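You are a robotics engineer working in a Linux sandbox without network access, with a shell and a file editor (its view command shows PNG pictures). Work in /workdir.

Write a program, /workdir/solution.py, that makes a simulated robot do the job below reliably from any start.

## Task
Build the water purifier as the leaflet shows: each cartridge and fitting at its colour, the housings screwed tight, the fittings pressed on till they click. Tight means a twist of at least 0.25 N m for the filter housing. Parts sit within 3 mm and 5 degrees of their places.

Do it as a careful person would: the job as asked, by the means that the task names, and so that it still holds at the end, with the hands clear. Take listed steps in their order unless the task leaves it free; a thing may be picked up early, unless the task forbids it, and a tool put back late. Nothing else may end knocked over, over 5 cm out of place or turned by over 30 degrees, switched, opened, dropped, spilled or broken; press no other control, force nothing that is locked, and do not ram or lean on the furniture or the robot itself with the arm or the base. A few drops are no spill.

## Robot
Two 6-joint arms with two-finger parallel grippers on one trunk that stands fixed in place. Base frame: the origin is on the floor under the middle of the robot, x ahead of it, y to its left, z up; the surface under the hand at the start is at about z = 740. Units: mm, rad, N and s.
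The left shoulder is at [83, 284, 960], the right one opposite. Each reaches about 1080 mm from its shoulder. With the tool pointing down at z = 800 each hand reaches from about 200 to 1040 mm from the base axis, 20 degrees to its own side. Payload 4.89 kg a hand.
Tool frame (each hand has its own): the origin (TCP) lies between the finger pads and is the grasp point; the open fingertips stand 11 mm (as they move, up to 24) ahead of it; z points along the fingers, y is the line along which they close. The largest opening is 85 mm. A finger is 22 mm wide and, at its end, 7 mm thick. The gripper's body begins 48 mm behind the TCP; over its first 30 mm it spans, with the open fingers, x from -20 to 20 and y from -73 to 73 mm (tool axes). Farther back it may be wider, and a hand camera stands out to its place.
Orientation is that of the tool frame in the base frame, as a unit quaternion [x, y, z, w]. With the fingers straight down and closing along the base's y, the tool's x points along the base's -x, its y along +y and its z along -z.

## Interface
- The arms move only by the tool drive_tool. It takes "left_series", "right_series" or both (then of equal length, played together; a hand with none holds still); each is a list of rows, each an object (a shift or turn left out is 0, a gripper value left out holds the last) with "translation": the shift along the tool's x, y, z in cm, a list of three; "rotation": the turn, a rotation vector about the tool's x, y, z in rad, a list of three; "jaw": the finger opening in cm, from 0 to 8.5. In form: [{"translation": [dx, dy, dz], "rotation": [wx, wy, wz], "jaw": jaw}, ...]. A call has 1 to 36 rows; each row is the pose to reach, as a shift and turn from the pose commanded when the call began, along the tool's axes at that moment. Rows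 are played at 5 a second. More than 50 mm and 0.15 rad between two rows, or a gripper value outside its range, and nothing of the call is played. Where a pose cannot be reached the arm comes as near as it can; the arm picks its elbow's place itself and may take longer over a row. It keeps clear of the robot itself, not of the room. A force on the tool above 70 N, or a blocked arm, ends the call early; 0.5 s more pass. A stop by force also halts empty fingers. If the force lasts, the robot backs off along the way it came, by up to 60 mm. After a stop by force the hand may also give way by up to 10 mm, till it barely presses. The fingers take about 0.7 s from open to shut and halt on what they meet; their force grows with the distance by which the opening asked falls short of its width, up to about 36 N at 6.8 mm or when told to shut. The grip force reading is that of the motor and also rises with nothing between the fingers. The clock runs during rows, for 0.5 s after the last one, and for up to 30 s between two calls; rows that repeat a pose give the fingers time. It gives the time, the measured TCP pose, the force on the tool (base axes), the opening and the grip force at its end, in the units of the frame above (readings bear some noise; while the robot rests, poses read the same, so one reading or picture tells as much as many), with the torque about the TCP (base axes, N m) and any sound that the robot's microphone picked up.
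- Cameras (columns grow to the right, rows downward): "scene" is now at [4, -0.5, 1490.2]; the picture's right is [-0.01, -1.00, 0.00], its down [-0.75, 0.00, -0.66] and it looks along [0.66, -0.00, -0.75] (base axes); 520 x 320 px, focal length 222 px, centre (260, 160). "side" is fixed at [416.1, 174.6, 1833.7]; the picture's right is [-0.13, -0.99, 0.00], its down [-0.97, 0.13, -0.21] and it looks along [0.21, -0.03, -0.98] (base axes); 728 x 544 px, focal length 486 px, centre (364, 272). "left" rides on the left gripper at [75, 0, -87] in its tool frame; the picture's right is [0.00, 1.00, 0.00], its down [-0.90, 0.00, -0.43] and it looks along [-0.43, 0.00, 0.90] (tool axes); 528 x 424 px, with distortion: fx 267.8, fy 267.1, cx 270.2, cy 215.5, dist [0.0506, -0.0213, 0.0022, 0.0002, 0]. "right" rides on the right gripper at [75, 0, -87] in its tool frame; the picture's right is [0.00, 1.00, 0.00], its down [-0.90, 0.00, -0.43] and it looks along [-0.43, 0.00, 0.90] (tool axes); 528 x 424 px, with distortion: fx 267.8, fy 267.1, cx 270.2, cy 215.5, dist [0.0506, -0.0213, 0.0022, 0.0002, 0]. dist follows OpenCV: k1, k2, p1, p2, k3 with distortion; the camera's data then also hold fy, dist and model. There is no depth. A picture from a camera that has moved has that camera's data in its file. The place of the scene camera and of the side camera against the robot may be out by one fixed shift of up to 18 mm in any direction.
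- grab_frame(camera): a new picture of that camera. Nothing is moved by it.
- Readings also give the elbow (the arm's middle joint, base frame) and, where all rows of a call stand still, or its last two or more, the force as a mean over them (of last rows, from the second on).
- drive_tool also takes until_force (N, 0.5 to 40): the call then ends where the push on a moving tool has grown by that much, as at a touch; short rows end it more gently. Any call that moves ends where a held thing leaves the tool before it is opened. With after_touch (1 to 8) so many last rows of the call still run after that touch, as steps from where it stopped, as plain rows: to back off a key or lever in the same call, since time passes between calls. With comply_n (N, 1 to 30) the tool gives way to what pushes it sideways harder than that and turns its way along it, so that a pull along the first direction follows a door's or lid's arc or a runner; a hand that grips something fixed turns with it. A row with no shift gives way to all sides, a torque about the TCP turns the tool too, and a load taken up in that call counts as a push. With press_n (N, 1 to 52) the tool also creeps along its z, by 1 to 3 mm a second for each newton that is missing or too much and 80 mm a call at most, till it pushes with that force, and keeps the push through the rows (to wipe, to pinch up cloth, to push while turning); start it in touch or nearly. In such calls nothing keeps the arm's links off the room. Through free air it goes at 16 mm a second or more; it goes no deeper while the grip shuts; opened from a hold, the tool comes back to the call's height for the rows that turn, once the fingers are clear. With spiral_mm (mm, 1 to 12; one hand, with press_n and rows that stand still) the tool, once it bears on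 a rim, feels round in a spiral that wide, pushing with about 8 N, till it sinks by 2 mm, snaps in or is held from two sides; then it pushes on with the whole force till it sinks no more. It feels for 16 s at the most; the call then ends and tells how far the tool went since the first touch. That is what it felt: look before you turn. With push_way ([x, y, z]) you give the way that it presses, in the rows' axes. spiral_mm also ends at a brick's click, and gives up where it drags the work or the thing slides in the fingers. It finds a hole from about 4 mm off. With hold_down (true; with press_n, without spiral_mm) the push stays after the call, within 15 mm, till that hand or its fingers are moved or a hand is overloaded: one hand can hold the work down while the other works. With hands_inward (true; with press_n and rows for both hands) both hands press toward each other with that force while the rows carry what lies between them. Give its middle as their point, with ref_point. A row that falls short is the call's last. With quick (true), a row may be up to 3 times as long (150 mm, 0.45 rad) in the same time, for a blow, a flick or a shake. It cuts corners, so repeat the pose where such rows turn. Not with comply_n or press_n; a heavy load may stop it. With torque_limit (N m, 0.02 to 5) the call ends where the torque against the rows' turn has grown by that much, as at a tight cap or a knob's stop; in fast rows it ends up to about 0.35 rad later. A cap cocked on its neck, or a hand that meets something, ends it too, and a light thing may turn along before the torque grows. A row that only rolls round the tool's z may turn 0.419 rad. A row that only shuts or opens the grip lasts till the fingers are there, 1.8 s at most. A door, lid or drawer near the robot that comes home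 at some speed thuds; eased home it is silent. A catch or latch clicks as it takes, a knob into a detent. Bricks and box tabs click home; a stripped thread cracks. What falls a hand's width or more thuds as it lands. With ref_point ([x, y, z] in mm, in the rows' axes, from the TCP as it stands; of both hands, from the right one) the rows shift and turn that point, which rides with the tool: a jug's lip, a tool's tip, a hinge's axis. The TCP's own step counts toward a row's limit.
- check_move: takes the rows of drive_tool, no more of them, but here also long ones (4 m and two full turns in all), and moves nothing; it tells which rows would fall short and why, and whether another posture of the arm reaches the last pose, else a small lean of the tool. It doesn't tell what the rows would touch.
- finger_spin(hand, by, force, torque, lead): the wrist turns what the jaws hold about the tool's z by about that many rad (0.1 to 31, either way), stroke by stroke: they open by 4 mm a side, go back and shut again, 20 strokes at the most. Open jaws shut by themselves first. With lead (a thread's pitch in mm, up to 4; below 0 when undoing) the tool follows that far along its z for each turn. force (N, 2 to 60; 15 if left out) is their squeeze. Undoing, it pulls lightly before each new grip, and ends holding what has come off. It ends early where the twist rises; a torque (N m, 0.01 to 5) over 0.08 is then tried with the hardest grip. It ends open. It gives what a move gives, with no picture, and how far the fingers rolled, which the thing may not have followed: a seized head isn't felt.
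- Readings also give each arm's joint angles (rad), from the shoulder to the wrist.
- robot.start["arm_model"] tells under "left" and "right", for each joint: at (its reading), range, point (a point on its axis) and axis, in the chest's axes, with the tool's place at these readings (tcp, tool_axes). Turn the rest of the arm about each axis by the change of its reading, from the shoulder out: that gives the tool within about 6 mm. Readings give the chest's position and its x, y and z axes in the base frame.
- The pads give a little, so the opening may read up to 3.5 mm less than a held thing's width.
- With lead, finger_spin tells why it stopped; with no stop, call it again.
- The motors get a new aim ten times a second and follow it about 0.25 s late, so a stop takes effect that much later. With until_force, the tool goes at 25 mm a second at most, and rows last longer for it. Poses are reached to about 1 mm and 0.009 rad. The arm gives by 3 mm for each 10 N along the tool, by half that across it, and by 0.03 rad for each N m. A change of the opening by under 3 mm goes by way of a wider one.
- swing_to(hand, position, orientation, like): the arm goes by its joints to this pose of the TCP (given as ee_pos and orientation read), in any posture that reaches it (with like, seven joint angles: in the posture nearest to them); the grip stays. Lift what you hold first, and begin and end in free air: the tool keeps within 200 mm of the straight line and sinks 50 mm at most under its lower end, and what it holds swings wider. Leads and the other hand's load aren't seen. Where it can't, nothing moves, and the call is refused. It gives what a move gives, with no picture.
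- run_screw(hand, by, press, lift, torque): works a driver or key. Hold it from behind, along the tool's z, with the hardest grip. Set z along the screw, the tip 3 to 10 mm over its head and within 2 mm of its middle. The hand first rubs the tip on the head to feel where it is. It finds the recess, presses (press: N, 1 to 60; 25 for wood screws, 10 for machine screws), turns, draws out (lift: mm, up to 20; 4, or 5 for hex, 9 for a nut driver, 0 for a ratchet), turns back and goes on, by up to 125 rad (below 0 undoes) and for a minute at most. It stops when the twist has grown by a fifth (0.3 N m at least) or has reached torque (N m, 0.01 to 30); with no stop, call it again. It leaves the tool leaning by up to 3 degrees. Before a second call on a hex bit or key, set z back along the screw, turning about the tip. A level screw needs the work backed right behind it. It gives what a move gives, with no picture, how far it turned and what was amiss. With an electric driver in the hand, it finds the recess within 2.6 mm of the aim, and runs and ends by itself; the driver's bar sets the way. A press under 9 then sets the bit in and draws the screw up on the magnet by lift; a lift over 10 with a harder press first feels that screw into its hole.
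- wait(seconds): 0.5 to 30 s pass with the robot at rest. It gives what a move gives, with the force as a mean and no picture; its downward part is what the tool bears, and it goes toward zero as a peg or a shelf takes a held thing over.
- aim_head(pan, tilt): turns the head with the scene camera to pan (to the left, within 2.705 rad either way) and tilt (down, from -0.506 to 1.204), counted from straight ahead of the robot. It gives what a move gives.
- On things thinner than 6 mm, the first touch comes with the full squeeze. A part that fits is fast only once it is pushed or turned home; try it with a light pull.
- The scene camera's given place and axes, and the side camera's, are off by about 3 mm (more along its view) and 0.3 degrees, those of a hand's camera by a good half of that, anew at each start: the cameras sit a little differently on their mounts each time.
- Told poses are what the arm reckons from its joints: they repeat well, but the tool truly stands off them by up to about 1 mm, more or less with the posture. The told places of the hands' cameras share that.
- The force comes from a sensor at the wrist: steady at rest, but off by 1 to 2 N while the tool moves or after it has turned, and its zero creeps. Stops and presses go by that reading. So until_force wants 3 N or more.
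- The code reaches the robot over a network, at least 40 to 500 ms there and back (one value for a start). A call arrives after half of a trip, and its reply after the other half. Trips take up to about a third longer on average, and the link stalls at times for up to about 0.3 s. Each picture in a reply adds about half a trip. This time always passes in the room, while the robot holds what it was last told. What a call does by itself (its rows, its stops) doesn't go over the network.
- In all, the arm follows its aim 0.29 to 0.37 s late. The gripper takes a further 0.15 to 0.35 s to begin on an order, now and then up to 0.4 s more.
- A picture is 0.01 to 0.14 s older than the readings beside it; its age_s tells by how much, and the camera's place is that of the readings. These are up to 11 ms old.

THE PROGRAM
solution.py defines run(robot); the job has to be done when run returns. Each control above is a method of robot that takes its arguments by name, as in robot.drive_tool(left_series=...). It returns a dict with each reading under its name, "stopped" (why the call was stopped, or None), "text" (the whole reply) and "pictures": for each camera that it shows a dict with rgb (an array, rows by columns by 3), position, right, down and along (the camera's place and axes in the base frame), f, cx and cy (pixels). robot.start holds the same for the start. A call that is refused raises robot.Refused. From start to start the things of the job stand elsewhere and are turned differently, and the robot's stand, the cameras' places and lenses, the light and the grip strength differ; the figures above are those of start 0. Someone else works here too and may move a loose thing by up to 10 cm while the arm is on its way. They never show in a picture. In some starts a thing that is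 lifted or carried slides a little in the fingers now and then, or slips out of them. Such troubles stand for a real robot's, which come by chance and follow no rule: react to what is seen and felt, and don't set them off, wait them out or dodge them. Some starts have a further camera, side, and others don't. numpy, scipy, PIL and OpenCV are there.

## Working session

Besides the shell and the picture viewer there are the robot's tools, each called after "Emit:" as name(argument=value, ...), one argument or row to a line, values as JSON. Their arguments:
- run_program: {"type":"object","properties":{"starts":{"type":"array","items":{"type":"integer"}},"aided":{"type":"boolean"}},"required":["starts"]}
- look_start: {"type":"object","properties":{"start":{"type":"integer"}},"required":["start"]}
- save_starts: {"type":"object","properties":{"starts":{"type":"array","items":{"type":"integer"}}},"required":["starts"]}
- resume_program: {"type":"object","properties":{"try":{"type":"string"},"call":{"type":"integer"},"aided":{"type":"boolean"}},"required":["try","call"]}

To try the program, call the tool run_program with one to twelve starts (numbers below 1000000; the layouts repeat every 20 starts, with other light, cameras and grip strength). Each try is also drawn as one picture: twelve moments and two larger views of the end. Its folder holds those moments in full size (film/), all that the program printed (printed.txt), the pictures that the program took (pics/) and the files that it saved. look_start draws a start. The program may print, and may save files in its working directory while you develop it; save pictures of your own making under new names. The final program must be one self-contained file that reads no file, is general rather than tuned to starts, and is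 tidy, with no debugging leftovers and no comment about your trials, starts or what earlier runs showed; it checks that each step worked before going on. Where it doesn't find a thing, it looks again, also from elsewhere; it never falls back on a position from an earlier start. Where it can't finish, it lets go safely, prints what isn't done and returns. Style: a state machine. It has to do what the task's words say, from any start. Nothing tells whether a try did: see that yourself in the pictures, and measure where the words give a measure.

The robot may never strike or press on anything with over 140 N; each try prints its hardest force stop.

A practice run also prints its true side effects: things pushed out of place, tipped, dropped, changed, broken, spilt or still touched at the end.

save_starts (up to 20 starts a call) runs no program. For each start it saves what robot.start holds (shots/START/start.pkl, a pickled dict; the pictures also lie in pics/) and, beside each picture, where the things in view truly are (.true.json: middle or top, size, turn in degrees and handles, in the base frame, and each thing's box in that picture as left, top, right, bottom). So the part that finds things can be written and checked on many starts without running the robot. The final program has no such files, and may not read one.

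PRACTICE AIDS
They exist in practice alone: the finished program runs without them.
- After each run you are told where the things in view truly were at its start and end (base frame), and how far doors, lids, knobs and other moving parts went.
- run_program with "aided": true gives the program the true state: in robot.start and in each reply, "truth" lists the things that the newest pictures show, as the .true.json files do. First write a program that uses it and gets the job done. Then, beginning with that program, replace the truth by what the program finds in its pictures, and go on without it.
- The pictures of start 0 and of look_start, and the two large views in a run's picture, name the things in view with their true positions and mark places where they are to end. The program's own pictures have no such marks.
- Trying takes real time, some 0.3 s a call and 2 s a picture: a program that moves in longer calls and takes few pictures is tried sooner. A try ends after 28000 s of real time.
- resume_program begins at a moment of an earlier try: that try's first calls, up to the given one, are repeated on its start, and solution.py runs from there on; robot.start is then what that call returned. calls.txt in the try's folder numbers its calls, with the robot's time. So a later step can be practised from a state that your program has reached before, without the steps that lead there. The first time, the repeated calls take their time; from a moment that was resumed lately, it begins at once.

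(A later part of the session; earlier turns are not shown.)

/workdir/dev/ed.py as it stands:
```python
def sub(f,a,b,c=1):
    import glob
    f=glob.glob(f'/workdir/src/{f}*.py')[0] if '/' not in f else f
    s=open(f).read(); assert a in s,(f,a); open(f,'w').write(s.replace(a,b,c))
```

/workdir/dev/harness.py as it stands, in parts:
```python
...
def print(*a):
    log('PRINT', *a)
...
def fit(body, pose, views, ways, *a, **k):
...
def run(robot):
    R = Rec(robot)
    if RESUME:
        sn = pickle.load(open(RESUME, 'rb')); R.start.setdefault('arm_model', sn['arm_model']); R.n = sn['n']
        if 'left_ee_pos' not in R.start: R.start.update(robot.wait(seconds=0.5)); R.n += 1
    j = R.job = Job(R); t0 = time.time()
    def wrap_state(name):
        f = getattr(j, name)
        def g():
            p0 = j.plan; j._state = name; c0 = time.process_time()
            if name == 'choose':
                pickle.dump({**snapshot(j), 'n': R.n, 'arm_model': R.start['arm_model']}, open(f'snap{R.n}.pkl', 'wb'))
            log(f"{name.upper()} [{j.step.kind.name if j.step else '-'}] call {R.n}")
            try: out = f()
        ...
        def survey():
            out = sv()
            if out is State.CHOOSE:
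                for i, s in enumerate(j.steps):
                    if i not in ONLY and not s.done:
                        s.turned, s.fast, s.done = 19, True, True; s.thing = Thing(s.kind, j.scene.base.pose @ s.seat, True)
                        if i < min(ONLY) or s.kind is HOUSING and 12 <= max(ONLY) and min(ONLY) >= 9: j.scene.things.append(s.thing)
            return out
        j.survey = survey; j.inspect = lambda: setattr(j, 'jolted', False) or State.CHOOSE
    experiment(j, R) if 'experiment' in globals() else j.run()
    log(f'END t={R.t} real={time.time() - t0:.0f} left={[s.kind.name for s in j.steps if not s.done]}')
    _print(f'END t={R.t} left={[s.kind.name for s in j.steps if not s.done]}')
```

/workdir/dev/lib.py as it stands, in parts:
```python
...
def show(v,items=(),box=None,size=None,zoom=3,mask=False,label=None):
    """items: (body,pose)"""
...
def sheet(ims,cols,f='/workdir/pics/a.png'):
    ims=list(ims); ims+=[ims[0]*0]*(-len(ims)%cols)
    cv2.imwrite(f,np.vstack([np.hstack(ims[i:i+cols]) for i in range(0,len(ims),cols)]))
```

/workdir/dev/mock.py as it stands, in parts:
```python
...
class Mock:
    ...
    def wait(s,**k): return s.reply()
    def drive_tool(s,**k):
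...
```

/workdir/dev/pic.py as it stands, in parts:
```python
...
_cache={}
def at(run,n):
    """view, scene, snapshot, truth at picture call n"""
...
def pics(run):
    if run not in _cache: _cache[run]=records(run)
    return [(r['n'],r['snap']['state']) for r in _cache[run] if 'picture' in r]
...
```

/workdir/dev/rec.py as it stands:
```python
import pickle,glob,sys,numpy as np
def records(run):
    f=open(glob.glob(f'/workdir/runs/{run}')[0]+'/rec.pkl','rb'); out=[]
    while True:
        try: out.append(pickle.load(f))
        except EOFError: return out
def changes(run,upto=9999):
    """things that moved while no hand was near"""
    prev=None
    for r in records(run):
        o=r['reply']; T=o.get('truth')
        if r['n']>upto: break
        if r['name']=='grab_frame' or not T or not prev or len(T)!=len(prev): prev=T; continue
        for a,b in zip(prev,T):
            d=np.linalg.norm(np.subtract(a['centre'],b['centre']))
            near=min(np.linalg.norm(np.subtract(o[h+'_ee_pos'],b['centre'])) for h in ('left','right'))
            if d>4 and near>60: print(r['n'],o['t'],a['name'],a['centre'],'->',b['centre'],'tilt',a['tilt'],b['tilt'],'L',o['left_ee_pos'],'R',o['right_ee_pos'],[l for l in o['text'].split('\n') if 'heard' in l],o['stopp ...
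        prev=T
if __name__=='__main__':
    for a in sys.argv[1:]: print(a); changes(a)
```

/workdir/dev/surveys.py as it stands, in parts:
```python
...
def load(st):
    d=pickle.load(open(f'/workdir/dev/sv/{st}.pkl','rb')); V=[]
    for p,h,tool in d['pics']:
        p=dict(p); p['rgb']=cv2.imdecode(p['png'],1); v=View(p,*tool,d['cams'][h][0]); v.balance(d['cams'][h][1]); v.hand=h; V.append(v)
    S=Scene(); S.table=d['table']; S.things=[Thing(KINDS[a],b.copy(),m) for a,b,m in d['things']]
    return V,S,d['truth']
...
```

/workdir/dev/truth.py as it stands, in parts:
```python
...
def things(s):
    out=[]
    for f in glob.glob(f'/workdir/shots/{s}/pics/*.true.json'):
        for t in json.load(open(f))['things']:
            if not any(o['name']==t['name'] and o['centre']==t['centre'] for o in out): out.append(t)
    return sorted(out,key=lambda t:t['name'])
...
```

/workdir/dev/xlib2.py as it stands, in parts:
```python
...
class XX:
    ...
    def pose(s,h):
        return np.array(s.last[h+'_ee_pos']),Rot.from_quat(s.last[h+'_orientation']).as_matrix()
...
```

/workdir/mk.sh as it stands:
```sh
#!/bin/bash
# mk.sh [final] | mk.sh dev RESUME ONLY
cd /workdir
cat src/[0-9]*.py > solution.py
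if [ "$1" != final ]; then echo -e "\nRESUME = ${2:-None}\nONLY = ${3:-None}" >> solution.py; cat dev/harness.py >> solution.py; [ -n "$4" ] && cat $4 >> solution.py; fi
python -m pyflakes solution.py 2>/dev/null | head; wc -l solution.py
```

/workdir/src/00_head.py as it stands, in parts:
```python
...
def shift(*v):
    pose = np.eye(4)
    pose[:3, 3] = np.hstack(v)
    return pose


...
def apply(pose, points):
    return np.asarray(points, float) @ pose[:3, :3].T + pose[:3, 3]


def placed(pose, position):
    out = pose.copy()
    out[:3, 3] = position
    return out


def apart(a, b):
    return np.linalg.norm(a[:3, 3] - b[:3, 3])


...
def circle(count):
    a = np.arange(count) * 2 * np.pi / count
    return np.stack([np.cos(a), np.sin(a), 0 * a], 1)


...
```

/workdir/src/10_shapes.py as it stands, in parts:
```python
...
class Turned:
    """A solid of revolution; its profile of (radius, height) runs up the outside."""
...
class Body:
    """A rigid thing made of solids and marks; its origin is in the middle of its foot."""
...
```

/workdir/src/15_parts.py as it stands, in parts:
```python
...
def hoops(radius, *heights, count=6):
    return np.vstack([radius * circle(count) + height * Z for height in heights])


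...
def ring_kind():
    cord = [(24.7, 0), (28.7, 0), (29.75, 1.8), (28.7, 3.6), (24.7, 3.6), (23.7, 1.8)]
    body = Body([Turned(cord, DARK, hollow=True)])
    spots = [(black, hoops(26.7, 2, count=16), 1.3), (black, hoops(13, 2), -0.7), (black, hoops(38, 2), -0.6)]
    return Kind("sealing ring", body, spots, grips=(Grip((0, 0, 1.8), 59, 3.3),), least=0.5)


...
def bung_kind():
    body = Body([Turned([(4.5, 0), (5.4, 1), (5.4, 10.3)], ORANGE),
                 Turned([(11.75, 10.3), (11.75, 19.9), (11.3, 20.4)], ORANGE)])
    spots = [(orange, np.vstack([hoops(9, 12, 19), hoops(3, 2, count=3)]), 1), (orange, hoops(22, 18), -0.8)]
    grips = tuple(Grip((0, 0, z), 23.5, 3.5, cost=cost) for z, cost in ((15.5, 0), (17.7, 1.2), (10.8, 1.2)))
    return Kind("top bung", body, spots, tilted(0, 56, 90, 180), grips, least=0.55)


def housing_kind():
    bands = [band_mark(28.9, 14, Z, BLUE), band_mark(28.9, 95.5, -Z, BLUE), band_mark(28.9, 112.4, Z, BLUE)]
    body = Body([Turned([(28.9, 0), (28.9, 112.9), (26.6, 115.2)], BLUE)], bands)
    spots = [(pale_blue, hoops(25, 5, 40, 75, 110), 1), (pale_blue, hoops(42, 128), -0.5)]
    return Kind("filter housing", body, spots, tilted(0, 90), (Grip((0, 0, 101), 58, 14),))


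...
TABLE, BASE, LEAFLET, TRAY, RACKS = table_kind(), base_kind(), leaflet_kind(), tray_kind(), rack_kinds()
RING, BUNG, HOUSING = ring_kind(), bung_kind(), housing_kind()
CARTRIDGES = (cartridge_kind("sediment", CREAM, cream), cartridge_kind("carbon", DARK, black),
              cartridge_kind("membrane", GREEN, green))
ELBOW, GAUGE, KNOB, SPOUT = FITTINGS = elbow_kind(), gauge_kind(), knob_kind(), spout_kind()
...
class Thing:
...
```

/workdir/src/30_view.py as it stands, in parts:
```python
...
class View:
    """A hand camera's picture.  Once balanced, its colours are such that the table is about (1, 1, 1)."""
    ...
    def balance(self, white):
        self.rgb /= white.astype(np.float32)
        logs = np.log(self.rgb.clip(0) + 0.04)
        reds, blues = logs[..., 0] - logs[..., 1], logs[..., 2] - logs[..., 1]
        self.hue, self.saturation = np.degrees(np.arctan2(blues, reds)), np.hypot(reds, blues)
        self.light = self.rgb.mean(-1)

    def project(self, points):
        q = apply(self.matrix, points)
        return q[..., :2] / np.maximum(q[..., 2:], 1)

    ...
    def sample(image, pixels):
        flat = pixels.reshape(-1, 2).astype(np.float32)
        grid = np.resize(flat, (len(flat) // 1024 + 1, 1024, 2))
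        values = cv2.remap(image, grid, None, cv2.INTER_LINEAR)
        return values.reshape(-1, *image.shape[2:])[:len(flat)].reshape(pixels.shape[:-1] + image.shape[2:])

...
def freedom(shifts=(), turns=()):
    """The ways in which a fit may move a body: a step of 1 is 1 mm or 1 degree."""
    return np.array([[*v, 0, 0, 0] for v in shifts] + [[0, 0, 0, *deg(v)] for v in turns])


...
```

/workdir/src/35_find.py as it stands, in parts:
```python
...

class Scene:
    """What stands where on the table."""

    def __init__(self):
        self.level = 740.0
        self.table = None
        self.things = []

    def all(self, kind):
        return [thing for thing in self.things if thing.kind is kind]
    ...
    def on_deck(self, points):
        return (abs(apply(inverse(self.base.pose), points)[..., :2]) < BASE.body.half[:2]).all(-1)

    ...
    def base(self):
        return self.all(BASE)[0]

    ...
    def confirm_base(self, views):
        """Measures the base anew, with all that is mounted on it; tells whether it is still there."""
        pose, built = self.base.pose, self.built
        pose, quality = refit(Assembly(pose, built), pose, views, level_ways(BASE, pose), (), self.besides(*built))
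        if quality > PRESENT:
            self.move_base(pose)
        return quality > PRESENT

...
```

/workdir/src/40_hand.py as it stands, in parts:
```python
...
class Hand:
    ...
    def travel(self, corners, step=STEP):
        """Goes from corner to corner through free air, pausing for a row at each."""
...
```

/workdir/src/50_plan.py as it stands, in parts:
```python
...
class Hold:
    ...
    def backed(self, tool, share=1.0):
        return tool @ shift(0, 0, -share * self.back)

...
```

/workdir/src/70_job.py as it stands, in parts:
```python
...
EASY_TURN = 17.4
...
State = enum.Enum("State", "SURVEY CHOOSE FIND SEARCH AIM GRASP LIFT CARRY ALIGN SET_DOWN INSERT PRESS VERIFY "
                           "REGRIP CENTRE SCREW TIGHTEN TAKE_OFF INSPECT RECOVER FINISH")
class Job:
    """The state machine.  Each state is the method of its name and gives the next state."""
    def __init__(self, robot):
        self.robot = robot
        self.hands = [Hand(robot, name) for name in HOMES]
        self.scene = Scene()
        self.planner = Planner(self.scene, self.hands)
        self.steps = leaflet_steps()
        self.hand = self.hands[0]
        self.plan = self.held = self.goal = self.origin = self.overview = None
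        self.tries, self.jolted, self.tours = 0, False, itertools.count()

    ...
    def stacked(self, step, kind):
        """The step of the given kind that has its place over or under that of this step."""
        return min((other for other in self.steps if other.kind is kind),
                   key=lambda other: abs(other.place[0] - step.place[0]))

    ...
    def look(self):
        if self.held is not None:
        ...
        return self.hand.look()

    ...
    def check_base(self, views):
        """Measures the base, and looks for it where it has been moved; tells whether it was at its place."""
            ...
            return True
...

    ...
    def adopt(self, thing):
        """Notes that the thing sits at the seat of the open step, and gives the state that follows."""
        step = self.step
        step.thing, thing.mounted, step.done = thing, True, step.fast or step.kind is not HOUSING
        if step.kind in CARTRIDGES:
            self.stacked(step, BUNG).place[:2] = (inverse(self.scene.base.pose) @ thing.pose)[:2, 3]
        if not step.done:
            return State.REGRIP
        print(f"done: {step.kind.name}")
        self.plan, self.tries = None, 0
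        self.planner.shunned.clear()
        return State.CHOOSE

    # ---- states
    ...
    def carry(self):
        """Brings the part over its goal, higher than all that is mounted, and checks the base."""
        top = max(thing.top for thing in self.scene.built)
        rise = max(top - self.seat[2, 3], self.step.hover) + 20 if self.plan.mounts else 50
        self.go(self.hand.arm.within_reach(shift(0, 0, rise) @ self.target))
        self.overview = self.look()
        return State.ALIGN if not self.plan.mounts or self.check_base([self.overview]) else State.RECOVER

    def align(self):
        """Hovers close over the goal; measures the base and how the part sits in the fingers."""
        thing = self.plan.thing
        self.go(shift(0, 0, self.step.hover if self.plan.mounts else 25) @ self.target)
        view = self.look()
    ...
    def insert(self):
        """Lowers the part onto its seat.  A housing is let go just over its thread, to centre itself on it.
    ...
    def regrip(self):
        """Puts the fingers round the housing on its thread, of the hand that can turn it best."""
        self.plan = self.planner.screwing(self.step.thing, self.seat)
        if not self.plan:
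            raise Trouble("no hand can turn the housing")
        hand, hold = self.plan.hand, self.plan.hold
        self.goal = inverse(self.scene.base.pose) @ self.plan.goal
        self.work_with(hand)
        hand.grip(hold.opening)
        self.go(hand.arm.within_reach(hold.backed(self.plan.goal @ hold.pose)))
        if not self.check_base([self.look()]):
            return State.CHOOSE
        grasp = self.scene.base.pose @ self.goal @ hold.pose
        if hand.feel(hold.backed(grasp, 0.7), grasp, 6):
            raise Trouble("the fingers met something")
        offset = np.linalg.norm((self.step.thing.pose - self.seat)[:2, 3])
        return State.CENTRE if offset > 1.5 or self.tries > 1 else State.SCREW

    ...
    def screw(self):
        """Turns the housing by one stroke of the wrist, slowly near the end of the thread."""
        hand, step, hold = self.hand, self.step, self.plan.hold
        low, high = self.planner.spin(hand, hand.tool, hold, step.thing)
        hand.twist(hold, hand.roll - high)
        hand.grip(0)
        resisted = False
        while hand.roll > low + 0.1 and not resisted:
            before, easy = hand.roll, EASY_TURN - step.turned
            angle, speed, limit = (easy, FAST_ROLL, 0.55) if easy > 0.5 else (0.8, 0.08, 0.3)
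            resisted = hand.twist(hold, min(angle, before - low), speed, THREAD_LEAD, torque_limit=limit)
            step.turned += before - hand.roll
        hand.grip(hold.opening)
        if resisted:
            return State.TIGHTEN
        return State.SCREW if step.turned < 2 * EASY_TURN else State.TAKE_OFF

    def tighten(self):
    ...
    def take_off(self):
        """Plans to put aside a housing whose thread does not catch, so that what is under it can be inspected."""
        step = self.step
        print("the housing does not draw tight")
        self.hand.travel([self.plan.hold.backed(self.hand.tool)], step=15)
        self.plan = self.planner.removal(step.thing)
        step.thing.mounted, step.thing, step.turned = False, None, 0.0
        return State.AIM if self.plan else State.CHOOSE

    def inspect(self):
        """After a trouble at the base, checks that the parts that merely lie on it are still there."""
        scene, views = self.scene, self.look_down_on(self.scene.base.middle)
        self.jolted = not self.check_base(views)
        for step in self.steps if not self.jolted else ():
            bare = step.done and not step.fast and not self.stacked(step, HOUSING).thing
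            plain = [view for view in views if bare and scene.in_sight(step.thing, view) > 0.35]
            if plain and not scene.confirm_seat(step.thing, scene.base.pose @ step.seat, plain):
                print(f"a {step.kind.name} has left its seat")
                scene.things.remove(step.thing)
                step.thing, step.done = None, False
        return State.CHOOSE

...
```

Emit:
resume_program(
  try="028_start206",
  call=173,
  aided=true,
)

```text
start 206: the program ran to its end; ended at 340 s after 3 calls; force stops 0; side effects: wf housing0 is still touched; picture: runs/029_start206/film.png
truly, at the start (base frame, mm): purifier base middle [716.0, -128.0, 768.0], turned -2.0 degrees; sealing ring middle [618.0, 253.0, 754.0], turned -92.0 degrees; sediment cartridge middle [772.0, -643.0, 785.0], turned -120.0 degrees; top bung middle [670.0, 186.0, 754.0], turned 174.0 degrees; sealing ring middle [614.0, 164.0, 754.0], turned -92.0 degrees; carbon cartridge middle [807.0, -328.0, 789.0], turned -170.0 degrees; top bung middle [822.0, 97.0, 754.0], turned 105.0 degrees; sealing ring middle [610.0, 74.0, 754.0], turned -92.0 degrees; membrane cartridge middle [926.0, -399.0, 785.0], turned 31.0 degrees; top bung middle [736.0, 289.0, 754.0], turned 174.0 degrees; filter housing middle [745.0, 378.0, 797.0], turned -148.0 degrees; filter housing middle [749.0, 166.0, 801.0], turned 128.0 degrees; filter housing middle [1019.0, 173.0, 797.0], turned -95.0 degrees; inlet elbow middle [683.0, -611.0, 756.0], turned 155.0 degrees; pressure gauge middle [562.0, -493.0, 754.0], turned 41.0 degrees; tap knob middle [548.0, -437.0, 753.0], turned 30.0 degrees
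truly, at the end (base frame, mm): purifier base middle [716.0, -128.0, 768.0], turned -2.0 degrees; sealing ring middle [716.0, -98.0, 773.0], turned -124.0 degrees; sediment cartridge middle [633.0, -95.0, 829.0], turned -77.0 degrees; top bung middle [632.0, -95.0, 874.0], turned 157.0 degrees; sealing ring middle [633.0, -95.0, 773.0], turned -109.0 degrees; carbon cartridge middle [717.0, -98.0, 829.0], turned -157.0 degrees; top bung middle [801.0, -100.0, 874.0], turned -151.0 degrees; sealing ring middle [801.0, -101.0, 773.0], turned -110.0 degrees; membrane cartridge middle [801.0, -100.0, 829.0], turned 59.0 degrees; top bung middle [717.0, -98.0, 874.0], turned 142.0 degrees; filter housing middle [631.0, -95.0, 842.0], turned 165.0 degrees; filter housing middle [760.0, 120.0, 801.0], turned 126.0 degrees; filter housing middle [1019.0, 173.0, 797.0], turned -95.0 degrees; inlet elbow middle [683.0, -611.0, 756.0], turned 155.0 degrees; pressure gauge middle [562.0, -493.0, 754.0], turned 41.0 degrees; tap knob middle [548.0, -437.0, 753.0], turned 30.0 degrees
336.7 [630.8, -96.2, 892.2] 57.6 [1.0, 0.1, -0.3] None [([632.0, -95.0, 874.0], 0), ([801.0, -100.0, 874.0], 0), ([801.0, -100.0, 829.0], 0), ([717.0, -98.0, 874.0], 0)]
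337.9 [630.8, -96.2, 892.4] 57.6 [0.9, 0.3, -0.4] None [([632.0, -95.0, 874.0], 0), ([801.0, -100.0, 874.0], 0), ([801.0, -100.0, 829.0], 0), ([717.0, -98.0, 874.0], 0)]
339.0 [630.8, -96.2, 892.4] 57.6 [1.1, 0.3, -0.5] None [([632.0, -95.0, 874.0], 0), ([801.0, -100.0, 874.0], 0), ([801.0, -100.0, 829.0], 0), ([717.0, -98.0, 874.0], 0)]
340.1 [630.8, -96.2, 892.4] 57.6 [0.9, 0.3, -0.5] None [([632.0, -95.0, 874.0], 0), ([801.0, -100.0, 874.0], 0), ([801.0, -100.0, 829.0], 0), ([717.0, -98.0, 874.0], 0)]
```

```bash
cd /workdir; cat > solution.py <<'EOF'
import numpy as np
def run(robot):
    def tell(o):
        print(o.get('t'), o.get('left_ee_pos'), o.get('left_width'), o.get('left_ft_force'), o.get('heard'), [(t['centre'], t['tilt']) for t in o['truth'] if t['name'] in ('top bung','membrane cartridge')][1:3])
    tell(robot.start)
    for i in range(2): tell(robot.wait(seconds=0.5))
EOF
```

```text
(no output)
```

Emit:
resume_program(
  try="028_start206",
  call=175,
  aided=true,
)

```text
start 206: the program ran to its end; ended at 342 s after 2 calls; force stops 0; side effects: none; picture: runs/030_start206/film.png
truly, at the start (base frame, mm): purifier base middle [716.0, -128.0, 768.0], turned -2.0 degrees; sealing ring middle [618.0, 253.0, 754.0], turned -92.0 degrees; sediment cartridge middle [772.0, -643.0, 785.0], turned -120.0 degrees; top bung middle [670.0, 186.0, 754.0], turned 174.0 degrees; sealing ring middle [614.0, 164.0, 754.0], turned -92.0 degrees; carbon cartridge middle [807.0, -328.0, 789.0], turned -170.0 degrees; top bung middle [822.0, 97.0, 754.0], turned 105.0 degrees; sealing ring middle [610.0, 74.0, 754.0], turned -92.0 degrees; membrane cartridge middle [926.0, -399.0, 785.0], turned 31.0 degrees; top bung middle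 [736.0, 289.0, 754.0], turned 174.0 degrees; filter housing middle [745.0, 378.0, 797.0], turned -148.0 degrees; filter housing middle [749.0, 166.0, 801.0], turned 128.0 degrees; filter housing middle [1019.0, 173.0, 797.0], turned -95.0 degrees; inlet elbow middle [683.0, -611.0, 756.0], turned 155.0 degrees; pressure gauge middle [562.0, -493.0, 754.0], turned 41.0 degrees; tap knob middle [548.0, -437.0, 753.0], turned 30.0 degrees
truly, at the end (base frame, mm): purifier base middle [715.0, -128.0, 768.0], turned -2.0 degrees; sealing ring middle [716.0, -98.0, 773.0], turned -124.0 degrees; sediment cartridge middle [632.0, -95.0, 829.0], turned -77.0 degrees; top bung middle [632.0, -95.0, 874.0], turned 157.0 degrees; sealing ring middle [632.0, -95.0, 773.0], turned -108.0 degrees; carbon cartridge middle [716.0, -98.0, 829.0], turned -157.0 degrees; top bung middle [741.0, 74.0, 754.0], turned 174.0 degrees; sealing ring middle [800.0, -101.0, 773.0], turned -110.0 degrees; membrane cartridge middle [799.0, -101.0, 829.0], turned 62.0 degrees; top bung middle [716.0, -97.0, 874.0], turned 143.0 degrees; filter housing middle [632.0, -95.0, 841.0], turned 166.0 degrees; filter housing middle [760.0, 120.0, 801.0], turned 126.0 degrees; filter housing middle [1019.0, 173.0, 797.0], turned -95.0 degrees; inlet elbow middle [683.0, -611.0, 756.0], turned 155.0 degrees; pressure gauge middle [562.0, -493.0, 754.0], turned 41.0 degrees; tap knob middle [548.0, -437.0, 753.0], turned 30.0 degrees
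339.8 [631.2, -96.3, 942.8] 70.0 [-0.7, -0.9, -0.2] None [([741.0, 74.0, 754.0], 180), ([799.0, -101.0, 829.0], 0)]
341.0 [631.2, -96.3, 942.6] 70.0 [-1.0, -0.7, -0.3] None [([741.0, 74.0, 754.0], 180), ([799.0, -101.0, 829.0], 0)]
342.1 [631.2, -96.3, 942.6] 70.0 [-0.3, -0.8, -0.6] None [([741.0, 74.0, 754.0], 180), ([799.0, -101.0, 829.0], 0)]
```

```bash
cd /workdir; cat > solution.py <<'EOF'
import numpy as np
def run(robot):
    def tell(o):
        print(o.get('t'), o.get('left_ee_pos'), o.get('left_width'), o.get('left_ft_force'), o.get('heard'), [(t['centre'], t['tilt']) for t in o['truth'] if t['name'] in ('top bung','membrane cartridge')][1:3], [(t['centre'], t['tilt']) for t in o['truth'] if t['name'] in ('purifier base','filter housing')][:2])
    tell(robot.start)
    tell(robot.drive_tool(left_series=[{'jaw':7.0}]))
    for i in range(4): tell(robot.drive_tool(left_series=[{'translation':[0,0,-1.25]}]))
EOF
```

```text
(no output)
```

Emit:
resume_program(
  try="028_start206",
  call=173,
  aided=true,
)

```text
start 206: the program ran to its end; ended at 342 s after 5 calls; force stops 0; side effects: none; picture: runs/031_start206/film.png
truly, at the start (base frame, mm): purifier base middle [716.0, -128.0, 768.0], turned -2.0 degrees; sealing ring middle [618.0, 253.0, 754.0], turned -92.0 degrees; sediment cartridge middle [772.0, -643.0, 785.0], turned -120.0 degrees; top bung middle [670.0, 186.0, 754.0], turned 174.0 degrees; sealing ring middle [614.0, 164.0, 754.0], turned -92.0 degrees; carbon cartridge middle [807.0, -328.0, 789.0], turned -170.0 degrees; top bung middle [822.0, 97.0, 754.0], turned 105.0 degrees; sealing ring middle [610.0, 74.0, 754.0], turned -92.0 degrees; membrane cartridge middle [926.0, -399.0, 785.0], turned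 31.0 degrees; top bung middle [736.0, 289.0, 754.0], turned 174.0 degrees; filter housing middle [745.0, 378.0, 797.0], turned -148.0 degrees; filter housing middle [749.0, 166.0, 801.0], turned 128.0 degrees; filter housing middle [1019.0, 173.0, 797.0], turned -95.0 degrees; inlet elbow middle [683.0, -611.0, 756.0], turned 155.0 degrees; pressure gauge middle [562.0, -493.0, 754.0], turned 41.0 degrees; tap knob middle [548.0, -437.0, 753.0], turned 30.0 degrees
truly, at the end (base frame, mm): purifier base middle [715.0, -128.0, 768.0], turned -2.0 degrees; sealing ring middle [716.0, -98.0, 773.0], turned -124.0 degrees; sediment cartridge middle [632.0, -95.0, 829.0], turned -77.0 degrees; top bung middle [632.0, -95.0, 874.0], turned 157.0 degrees; sealing ring middle [632.0, -95.0, 773.0], turned -108.0 degrees; carbon cartridge middle [716.0, -98.0, 829.0], turned -157.0 degrees; top bung middle [741.0, 74.0, 754.0], turned 174.0 degrees; sealing ring middle [800.0, -101.0, 773.0], turned -110.0 degrees; membrane cartridge middle [799.0, -101.0, 829.0], turned 62.0 degrees; top bung middle [716.0, -97.0, 874.0], turned 143.0 degrees; filter housing middle [632.0, -95.0, 841.0], turned 166.0 degrees; filter housing middle [760.0, 120.0, 801.0], turned 126.0 degrees; filter housing middle [1019.0, 173.0, 797.0], turned -95.0 degrees; inlet elbow middle [683.0, -611.0, 756.0], turned 155.0 degrees; pressure gauge middle [562.0, -493.0, 754.0], turned 41.0 degrees; tap knob middle [548.0, -437.0, 753.0], turned 30.0 degrees
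336.7 [630.8, -96.2, 892.2] 57.6 [1.0, 0.1, -0.3] None [([801.0, -100.0, 874.0], 0), ([801.0, -100.0, 829.0], 0)] [([716.0, -128.0, 768.0], 0), ([631.0, -95.0, 842.0], 1)]
338.1 [630.9, -96.4, 892.7] 70.0 [-0.5, -0.9, -0.4] None [([741.0, 74.0, 754.0], 180), ([799.0, -101.0, 829.0], 0)] [([715.0, -128.0, 768.0], 0), ([632.0, -95.0, 841.0], 0)]
339.0 [630.8, -96.4, 905.2] 70.0 [0.1, -0.3, -0.9] None [([741.0, 74.0, 754.0], 180), ([799.0, -101.0, 829.0], 0)] [([715.0, -128.0, 768.0], 0), ([632.0, -95.0, 841.0], 0)]
340.0 [630.7, -96.3, 917.7] 70.0 [-0.6, -0.8, -0.1] None [([741.0, 74.0, 754.0], 180), ([799.0, -101.0, 829.0], 0)] [([715.0, -128.0, 768.0], 0), ([632.0, -95.0, 841.0], 0)]
341.0 [630.7, -96.3, 929.7] 70.0 [-1.0, -0.3, -0.3] None [([741.0, 74.0, 754.0], 180), ([799.0, -101.0, 829.0], 0)] [([715.0, -128.0, 768.0], 0), ([632.0, -95.0, 841.0], 0)]
341.9 [631.4, -96.1, 942.9] 70.0 [0.5, -0.8, -0.5] None [([741.0, 74.0, 754.0], 180), ([799.0, -101.0, 829.0], 0)] [([715.0, -128.0, 768.0], 0), ([632.0, -95.0, 841.0], 0)]
```

```bash
cd /workdir; sed -n 40,80p dev/lib.py; cat dev/pic.py
```

```text
import sys; sys.path.insert(0,'/workdir/dev')
from rec import *
from lib import *
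KINDS = {k.name: k for k in [TABLE, BASE, LEAFLET, TRAY, *RACKS, *KIT]}
_cache={}
def at(run,n):
    """view, scene, snapshot, truth at picture call n"""
    if run not in _cache: _cache[run]=records(run)
    R=_cache[run]; i=[r['n'] for r in R].index(n); r=R[i]; h=r['args']['camera']; sn=r['snap']
    p=dict(r['picture']); p['rgb']=cv2.imdecode(p['png'],1)
    v=View(p,*sn['tools'][h],sn['cams'][h][0])
    white=sn['cams'][h][1]
    if white is None: white=[q['snap']['cams'][h][1] for q in R if 'snap' in q and q['snap']['cams'][h][1] is not None][0]
    v.balance(white); v.hand=h
    S=Scene(); S.table=sn['table']; S.things=[Thing(KINDS[a],b.copy(),m) for a,b,m in sn['things']]
    T=[q['reply'].get('truth') for q in R[:i+1] if q['reply'].get('truth') and q['name']!='grab_frame']
    return v,S,sn,(T[-1] if T else None)
def pics(run):
    if run not in _cache: _cache[run]=records(run)
    return [(r['n'],r['snap']['state']) for r in _cache[run] if 'picture' in r]
if __name__=='__main__':
    ims=[]
    for n in map(int,sys.argv[2:]):
        v,S,sn,T=at(sys.argv[1],n); im=show(v,[],zoom=1.5,label=f"{n} {sn['state']}")
        for t in [S.base]+([S.things[sn['target']]] if sn['target'] is not None else []):
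            m=match_edges(v,t.kind.body,t.pose,3,S.besides(t))
            for u,w in zip(v.project(apply(t.pose,m.points)),m.weights):
                cv2.circle(im,(int((528-u[0])*12),int((424-u[1])*12)),10,(0,255,0) if w>.5 else (0,0,255),-1,cv2.LINE_AA,3)
        ims.append(im)
    sheet(ims,2)
```

```bash
cd /workdir; cat > dev/through.py <<'EOF'
from pic import *
import pic
rows=[]; ims=[]
for run in sorted(glob.glob('/workdir/runs/02[67]*')):
    run=os.path.basename(run); out=[]
    for n,st in pics(run):
        if st not in('verify','regrip'): continue
        sn=[r for r in pic._cache[run] if r['n']==n][0]['snap']
        k=[s[4] for s in sn['steps']].index(False)
        if not 9<=k<=11: continue
        v,S,sn,T=at(run,n); seat=S.base.pose@shift(sn['steps'][k-3][0])
        P,q=fit(BUNG.body,seat,[v],freedom([X,Y]),(4,2.5,2))
        inner=v.sample(v.rgb,v.project(apply(seat,np.vstack([hoops(r,20.4,count=12) for r in (3,6,9)]))))
        o=np.percentile(inner@(1,-1,0),[25,50,75])
        out.append(f"{k-9}{st[0]}{q:.2f}/{apart(P,seat):.1f}/{o[1]:.2f}")
        rows.append((q,run,n,k)); ims.append(show(v,[(BUNG.body,P)],size=150,label=f'{run[-3:]} {n} {q:.2f}') )
    print(run,' '.join(out)); pic._cache.clear()
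o=np.argsort([r[0] for r in rows]); sheet([ims[i] for i in o[:32]],8)
EOF
cd dev; OMP_NUM_THREADS=1 python through.py
```

```text
026_start80 0v0.58/0.6/0.07 0r0.51/0.8/0.10 0v0.61/1.0/0.12 1v0.54/2.1/0.08 1r0.52/1.3/0.09 1v0.60/1.2/0.12 2v0.59/1.0/0.08 2r0.62/0.7/0.09 2v0.62/1.2/0.12
026_start81 0v0.54/0.1/0.07 0r0.55/0.9/0.07 0v0.57/0.8/0.10 1v0.59/1.2/0.06 1r0.54/2.1/0.08 1v0.58/1.4/0.09 2v0.58/2.3/0.06 2r0.53/1.9/0.07 2v0.61/1.4/0.08
026_start82 0v0.58/0.8/0.07 0r0.55/1.3/0.08 0v0.57/1.5/0.10 1v0.56/1.0/0.06 1r0.59/0.4/0.08 1v0.59/0.5/0.10 2v0.43/1.3/0.08 2r0.58/1.3/0.07 2v0.64/1.0/0.10
026_start83 0v0.54/1.4/0.02 0r0.56/2.3/0.11 0r0.50/1.6/0.08 0v0.56/1.6/0.10 1v0.50/1.1/0.08 1r0.55/0.9/0.08 1v0.55/1.8/0.10 2v0.56/1.2/0.08 2r0.52/1.6/0.07 2v0.58/1.7/0.09
026_start84 0v0.53/2.2/0.05 0r0.61/1.3/0.08 0v0.63/0.8/0.09 1v0.66/1.6/0.06 1r0.61/1.4/0.07 1v0.59/0.8/0.08 2v0.46/1.7/0.04 2r0.62/1.3/0.07 2v0.68/0.6/0.07
026_start85 0v0.38/0.9/0.02 0r0.57/1.5/0.07 0v0.51/0.6/0.06 1v0.54/0.8/0.03 1r0.58/1.4/0.07 1v0.61/0.7/0.07 2v0.49/1.2/0.03 2r0.61/2.3/0.07 2v0.59/0.6/0.07
026_start86 0v0.51/0.6/0.04 0r0.55/2.2/0.10 0v0.60/1.6/0.11 1v0.54/0.8/0.07 1r0.58/1.6/0.10 1v0.62/1.9/0.10 2v0.60/0.4/0.09 2r0.59/1.8/0.08 2v0.56/2.3/0.10
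026_start87 0v0.43/3.0/0.04 0r0.57/1.7/0.08 0v0.16/1.0/0.10 1v0.49/1.0/0.06 1r0.51/0.8/0.07 1v0.40/0.7/0.08 2v0.52/1.1/0.06 2r0.56/1.7/0.08 2v0.61/1.8/0.09
026_start88 0v0.47/0.6/0.05 0r0.58/0.7/0.08 0v0.57/0.7/0.09 1v0.49/0.4/0.05 1r0.52/2.0/0.07 1v0.56/0.5/0.10 2v0.43/0.4/0.10 2r0.55/2.7/0.08 2v0.59/0.7/0.10
026_start89 0v0.48/2.2/0.06 0r0.56/0.6/0.10 0v0.61/1.0/0.11 1v0.50/0.5/0.06 1r0.54/0.2/0.09 1v0.62/0.9/0.11 2v0.50/0.0/0.06 2r0.51/1.3/0.08 2v0.57/2.1/0.10
026_start94 0v0.43/2.5/0.02 0r0.61/0.5/0.08 0v0.63/1.7/0.08 1v0.58/0.4/0.05 1r0.52/0.3/0.07 1v0.60/0.5/0.08 2v0.60/0.7/0.05 2r0.59/1.0/0.07 2v0.47/0.2/0.07
026_start99 0v0.51/0.2/0.05 0r0.49/0.8/0.08 0v0.42/0.8/0.09 1v0.55/0.4/0.08 1r0.56/1.4/0.08 1v0.51/0.4/0.07 2v0.98/1.4/0.07 2r0.60/1.6/0.08 2v0.59/1.9/0.08
027_start103 0v0.32/1.0/0.02 0r0.60/1.0/0.08 0v0.55/0.5/0.09 1v0.54/0.9/0.07 1r0.57/1.0/0.08 1v0.56/0.9/0.09 2v0.52/0.7/0.09 2r0.59/1.8/0.07 2v0.61/1.6/0.09
027_start105 0v0.37/1.0/0.02 0r0.55/1.7/0.06 0v0.56/1.1/0.07 1v0.49/0.7/0.02 1r0.58/1.5/0.07 1v0.60/1.4/0.07 2v0.62/1.2/0.05 2r0.61/1.5/0.06 2v0.62/0.3/0.07
027_start107 0v0.39/2.4/0.03 0r0.59/0.7/0.07 0v0.40/1.8/0.07 1v0.57/0.1/0.06 1r0.58/0.5/0.07 1v0.60/1.1/0.07 2v0.59/0.7/0.06 2r0.61/1.5/0.08 2v0.60/0.7/0.08
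027_start110 0v0.51/1.2/0.05 0r0.60/1.5/0.08 0v0.49/0.8/0.08 1v0.57/1.2/0.02 1r0.55/1.3/0.08 1v0.51/2.0/0.07 2v0.64/0.4/0.04 2r0.56/1.0/0.07 2v0.63/0.8/0.06
027_start111 0v0.48/0.8/0.04 0r0.61/1.4/0.09 0v0.57/0.9/0.07 1v0.56/0.7/0.04 1r0.62/1.1/0.09 1v0.61/1.4/0.06 2v0.53/0.3/0.04 2r0.65/0.8/0.07 2v0.61/1.2/0.05
027_start112 0v0.43/0.8/0.04 0r0.65/1.6/0.08 0v0.57/0.8/0.07 1v0.56/0.8/0.05 1r0.59/1.8/0.07 1v0.55/0.4/0.07 2v0.64/0.3/0.05 2r0.63/0.3/0.08 2v0.58/1.6/0.07
027_start113 0v0.50/0.9/0.03 0r0.64/0.4/0.08 0v0.53/2.0/0.07 1v0.60/1.0/0.05 1r0.60/0.5/0.07 1v0.55/1.0/0.07 2v0.49/1.3/0.01 2r0.62/0.9/0.07 2v0.52/0.1/0.06
027_start115 0v0.53/0.5/0.06 0r0.57/2.0/0.09 0v0.61/1.2/0.10 1v0.57/1.0/0.06 1r0.50/1.9/0.09 1v0.43/0.6/0.10 2v0.56/0.5/0.06 2r0.51/1.5/0.09 2v0.41/1.1/0.09
027_start116 0v0.46/0.6/0.02 0r0.55/1.8/0.08 0v0.57/0.6/0.07 1v0.60/0.7/0.05 1r0.55/1.1/0.07 1v0.61/1.0/0.06 2v0.54/1.2/0.03 2r0.63/0.8/0.06 2v0.55/1.5/0.06
027_start117 0v0.61/0.8/0.09 0r0.61/0.9/0.08 0v0.55/0.6/0.09 1v0.57/0.4/0.07 1r0.59/0.4/0.09 1v0.57/0.5/0.09 2v0.55/0.5/0.06 2r0.59/1.2/0.08 2v0.60/1.1/0.08
027_start118 0v0.41/3.1/0.02 0r0.52/1.2/0.07 0v0.36/0.5/0.08 1v0.46/0.2/0.05 1r0.52/0.8/0.08 1v0.53/1.6/0.09 2v0.50/1.2/0.05 2r0.55/1.5/0.07 2v0.59/1.1/0.09
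027_start119 0v0.52/1.2/0.05 0r0.48/0.8/0.07 0v0.41/1.3/0.09 1v0.57/0.8/0.07 1r0.57/1.3/0.08 1v0.57/1.2/0.08 2v0.60/0.7/0.08 2r0.59/1.6/0.07 2v0.60/0.6/0.07
```

View /workdir/pics/a.png

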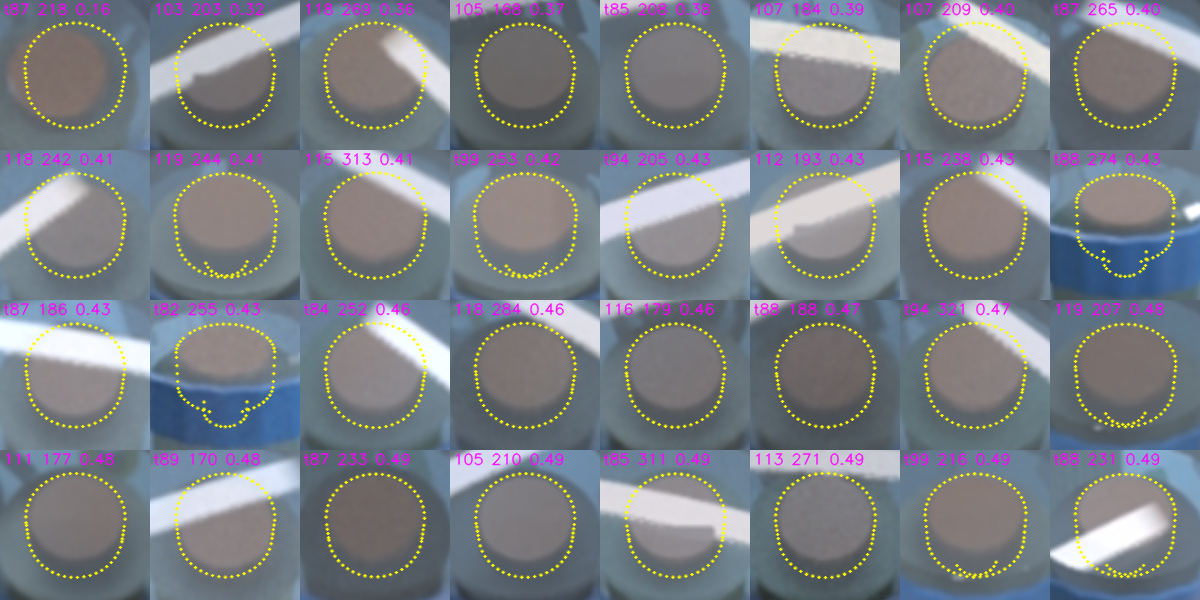

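```bash
cd /workdir/dev; cat > through2.py <<'EOF'
from pic import *
import pic, json
TOP=Body([Turned([(11.5, 19.9), (11.5, 20.4)], ORANGE)])
ims=[]
# negatives
for n in ('208_left','210_left','252_left','254_left','297_left','302_right','327_right'):
    p=json.load(open(f'/workdir/runs/028_start206/pics/{n}.json')); p['rgb']=cv2.imread(f'/workdir/runs/028_start206/pics/{n}.png')[...,::-1]
    C=np.eye(4); C[:3]=np.array([p['right'],p['down'],p['along'],p['position']]).T
    v=View(p,C@inverse(CAMERA_MOUNT),70,CAMERA_MOUNT); v.balance(np.array([112.,108,100]))
    x,y={'20':(632,-95),'21':(632,-95),'25':(716,-97)}.get(n[:2],(799.5,-101))
    qs=[]
    for d in [0*Z,*(1.5*circle(6))]:
        seat=shift(np.array([x,y,864])+d); P,q=fit(TOP,seat,[v],freedom([X,Y]),(4,2.5,2)); qs.append(q)
    print(n,np.round(qs,2)); ims.append(show(v,[(TOP,P)],size=150,label=n))
rows=[]
for run in sorted(glob.glob('/workdir/runs/02[267]*')+glob.glob('/workdir/runs/019*')):
    run=os.path.basename(run)
    for n,st in pics(run):
        if st!='regrip': continue
        v,S,sn,T=at(run,n); k=[s[4] for s in sn['steps']].index(False)
        seat=S.things[sn['steps'][k-3][1]].pose
        b=S.base.pose; S.confirm_base([v]); seat=S.base.pose@inverse(b)@seat
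        P,q=fit(TOP,seat,[v],freedom([X,Y]),(4,2.5,2))
        rows.append((q,apart(P,seat),show(v,[(TOP,P)],size=150,label=f'{run[-3:]} {n} {q:.2f}')))
    pic._cache.clear()
rows.sort(key=lambda r:r[0]); print(len(rows),np.round([r[0] for r in rows[:25]],2),np.round(sorted(r[1] for r in rows)[-10:],1))
sheet(ims+[r[2] for r in rows[:17]],8)
EOF
OMP_NUM_THREADS=1 python through2.py
```

```text
208_left [0.93 0.93 0.93 0.93 0.93 0.93 0.93]
210_left [0.9 0.9 0.9 0.9 0.9 0.9 0.9]
252_left [0.79 0.79 0.79 0.79 0.79 0.79 0.79]
254_left [0.94 0.94 0.94 0.94 0.94 0.94 0.94]
297_left [0.26 0.25 0.25 0.25 0.26 0.26 0.26]
302_right [0.11 0.08 0.04 0.04 0.1  0.15 0.15]
327_right [0.09 0.09 0.09 0.09 0.04 0.05 0.09]
134 [0.09 0.1  0.11 0.11 0.28 0.74 0.77 0.78 0.78 0.79 0.8  0.8  0.8  0.81 0.81 0.81 0.81 0.81 0.81 0.82 0.82 0.82 0.82 0.82 0.82] [1.4 1.5 1.5 1.6 1.6 1.7 1.7 1.7 1.8 2.2]
```

View /workdir/pics/a.png

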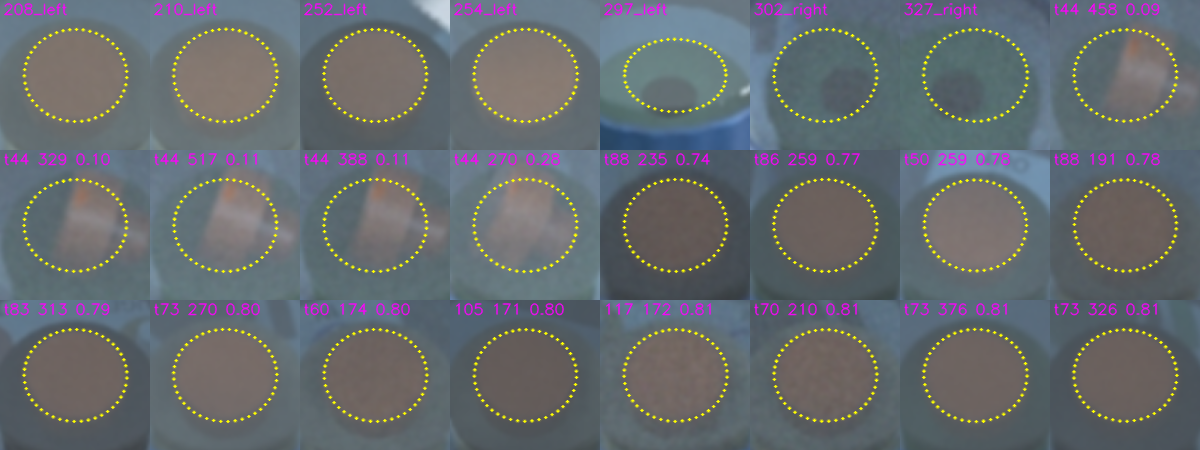

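```bash
cd /workdir; cat > /tmp/e.py <<'EOF'
import sys; sys.path.insert(0,'/workdir/dev')
from ed import sub
sub('15','''RING, BUNG, HOUSING = ring_kind(), bung_kind(), housing_kind()
''','''RING, BUNG, HOUSING = ring_kind(), bung_kind(), housing_kind()
BUNG_TOP = Body([Turned([(11.5, 19.9), (11.5, 20.4)], ORANGE)])
''')
sub('35','''class Scene:
''','''def shows_through(bung, view):
    """Tells whether the top of a seated bung shows through the housing over it."""
    return fit(BUNG_TOP, bung.pose, [view], freedom([X, Y]), (4, 2.5, 2))[1] > 0.45


class Scene:
''')
sub('70','''        self.plan, self.tries = None, 0
        self.planner.shunned.clear()
''','''        self.plan, self.tries = None, 0
        self.planner.shunned.clear()
        self.jolted |= bool(self.step and self.step.kind is HOUSING)
''')
sub('70','''        """Puts the fingers round the housing on its thread, of the hand that can turn it best."""''',
'''        """Checks the bung under the housing, and puts round the housing the fingers that can turn it best."""''')
sub('70','''        if not self.check_base([self.look()]):
            return State.CHOOSE
''','''        view = self.look()
        if not self.check_base([view]):
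            return State.CHOOSE
        if not self.step.turned and not shows_through(self.stacked(self.step, BUNG).thing, view):
            print("the bung under the housing is not at its seat")
            return State.TAKE_OFF
''')
sub('70','''        return State.SCREW if step.turned < 2 * EASY_TURN else State.TAKE_OFF
''','''        if step.turned < 2 * EASY_TURN:
            return State.SCREW
        print("the housing does not draw tight")
        hand.travel([hold.backed(hand.tool)], step=15)
        return State.TAKE_OFF
''')
sub('70','''        """Plans to put aside a housing whose thread does not catch, so that what is under it can be inspected."""
        step = self.step
        print("the housing does not draw tight")
        self.hand.travel([self.plan.hold.backed(self.hand.tool)], step=15)
''','''        """Plans to put the housing aside, so that what is under it can be inspected."""
        step = self.step
''')
sub('70','''"""After a trouble at the base, checks that the parts that merely lie on it are still there."""''',
'''"""Checks that the parts that merely lie on the base are still there: after a trouble, and before a housing."""''')
s=open('/workdir/src/70_job.py').read().replace('self.jolted','self.doubtful'); open('/workdir/src/70_job.py','w').write(s)
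sub('/workdir/dev/harness.py',"'jolted'","'doubtful'")
sub('/workdir/dev/harness.py','''    j = R.job = Job(R)''','''    elif 'arm_model' not in R.start:
        R.start['arm_model'] = pickle.load(open('/workdir/runs/027_start110/snap12.pkl', 'rb'))['arm_model']; R.start.update(robot.wait(seconds=0.5))
    j = R.job = Job(R)''')
EOF
python /tmp/e.py; grep -n jolted dev/*.py | grep -v final_v1; cat > dev/from206.py <<'EOF'

FROM, UPTO, BLIND = 10, 11, False
def experiment(j, R):
    sv = j.survey
    def survey():
        j.hands[0].travel([shift(0, 0, 150) @ j.hands[0].tool])
        out = sv()
        if out is State.CHOOSE:
            for i, s in enumerate(j.steps):
                if i < FROM or i > UPTO:
                    s.done = True; s.fast = i >= 9; s.turned = 19 * (s.kind is HOUSING); s.thing = Thing(s.kind, j.scene.base.pose @ s.seat, True)
                    if i < FROM: j.scene.things.append(s.thing)
            j.scene.things = [t for t in j.scene.things if t.mounted or t.kind not in (BUNG, RING, *CARTRIDGES) and not (t.kind is HOUSING and j.scene.on_deck(t.middle))]
            j.doubtful = not BLIND
        return out
    j.survey = survey
    j.run()
EOF
./mk.sh dev None None dev/from206.py; sed -n 198,203p runs/028_start206/calls.txt | tr '\n' ';';  sed -n 238,246p runs/028_start206/calls.txt | tr '\n' ';'
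```

```text
2306 solution.py
198 395.4 s drive_tool;199 396.8 s drive_tool;200 398.5 s drive_tool;201 398.7 s grab_frame;202 402.1 s drive_tool;203 402.2 s grab_frame;238 489.6 s drive_tool;239 490.5 s drive_tool;240 491.9 s drive_tool;241 493.6 s drive_tool;242 493.8 s grab_frame;243 497.8 s drive_tool;244 497.9 s grab_frame;245 499.6 s drive_tool;246 499.8 s grab_frame;
```

Emit:
resume_program(
  try="028_start206",
  call=200,
  aided=true,
)

```text
start 206: the program ran to its end; ended at 664 s after 211 calls; force stops 0; side effects: none; picture: runs/032_start206/film.png
truly, at the start (base frame, mm): purifier base middle [716.0, -128.0, 768.0], turned -2.0 degrees; sealing ring middle [618.0, 253.0, 754.0], turned -92.0 degrees; sediment cartridge middle [772.0, -643.0, 785.0], turned -120.0 degrees; top bung middle [670.0, 186.0, 754.0], turned 174.0 degrees; sealing ring middle [614.0, 164.0, 754.0], turned -92.0 degrees; carbon cartridge middle [807.0, -328.0, 789.0], turned -170.0 degrees; top bung middle [822.0, 97.0, 754.0], turned 105.0 degrees; sealing ring middle [610.0, 74.0, 754.0], turned -92.0 degrees; membrane cartridge middle [926.0, -399.0, 785.0], turned 31.0 degrees; top bung middle [736.0, 289.0, 754.0], turned 174.0 degrees; filter housing middle [745.0, 378.0, 797.0], turned -148.0 degrees; filter housing middle [749.0, 166.0, 801.0], turned 128.0 degrees; filter housing middle [1019.0, 173.0, 797.0], turned -95.0 degrees; inlet elbow middle [683.0, -611.0, 756.0], turned 155.0 degrees; pressure gauge middle [562.0, -493.0, 754.0], turned 41.0 degrees; tap knob middle [548.0, -437.0, 753.0], turned 30.0 degrees
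truly, at the end (base frame, mm): purifier base middle [715.0, -128.0, 768.0], turned -2.0 degrees; sealing ring middle [716.0, -98.0, 773.0], turned -124.0 degrees; sediment cartridge middle [632.0, -95.0, 829.0], turned -77.0 degrees; top bung middle [632.0, -95.0, 874.0], turned 157.0 degrees; sealing ring middle [632.0, -95.0, 773.0], turned -109.0 degrees; carbon cartridge middle [716.0, -98.0, 829.0], turned -157.0 degrees; top bung middle [741.0, 74.0, 754.0], turned 174.0 degrees; sealing ring middle [800.0, -100.0, 773.0], turned -110.0 degrees; membrane cartridge middle [799.0, -101.0, 829.0], turned 62.0 degrees; top bung middle [716.0, -97.0, 874.0], turned 143.0 degrees; filter housing middle [632.0, -95.0, 832.0], turned 158.0 degrees; filter housing middle [760.0, 120.0, 801.0], turned 126.0 degrees; filter housing middle [1019.0, 173.0, 797.0], turned -95.0 degrees; inlet elbow middle [683.0, -611.0, 756.0], turned 155.0 degrees; pressure gauge middle [562.0, -493.0, 754.0], turned 41.0 degrees; tap knob middle [548.0, -437.0, 753.0], turned 30.0 degrees
END t=664.4 left=['sealing ring', 'sealing ring', 'sealing ring', 'sediment cartridge', 'carbon cartridge', 'membrane cartridge', 'top bung', 'top bung', 'top bung', 'filter housing', 'filter housing', 'filter housing', 'tap knob', 'pressure gauge', 'spout', 'inlet elbow']
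```

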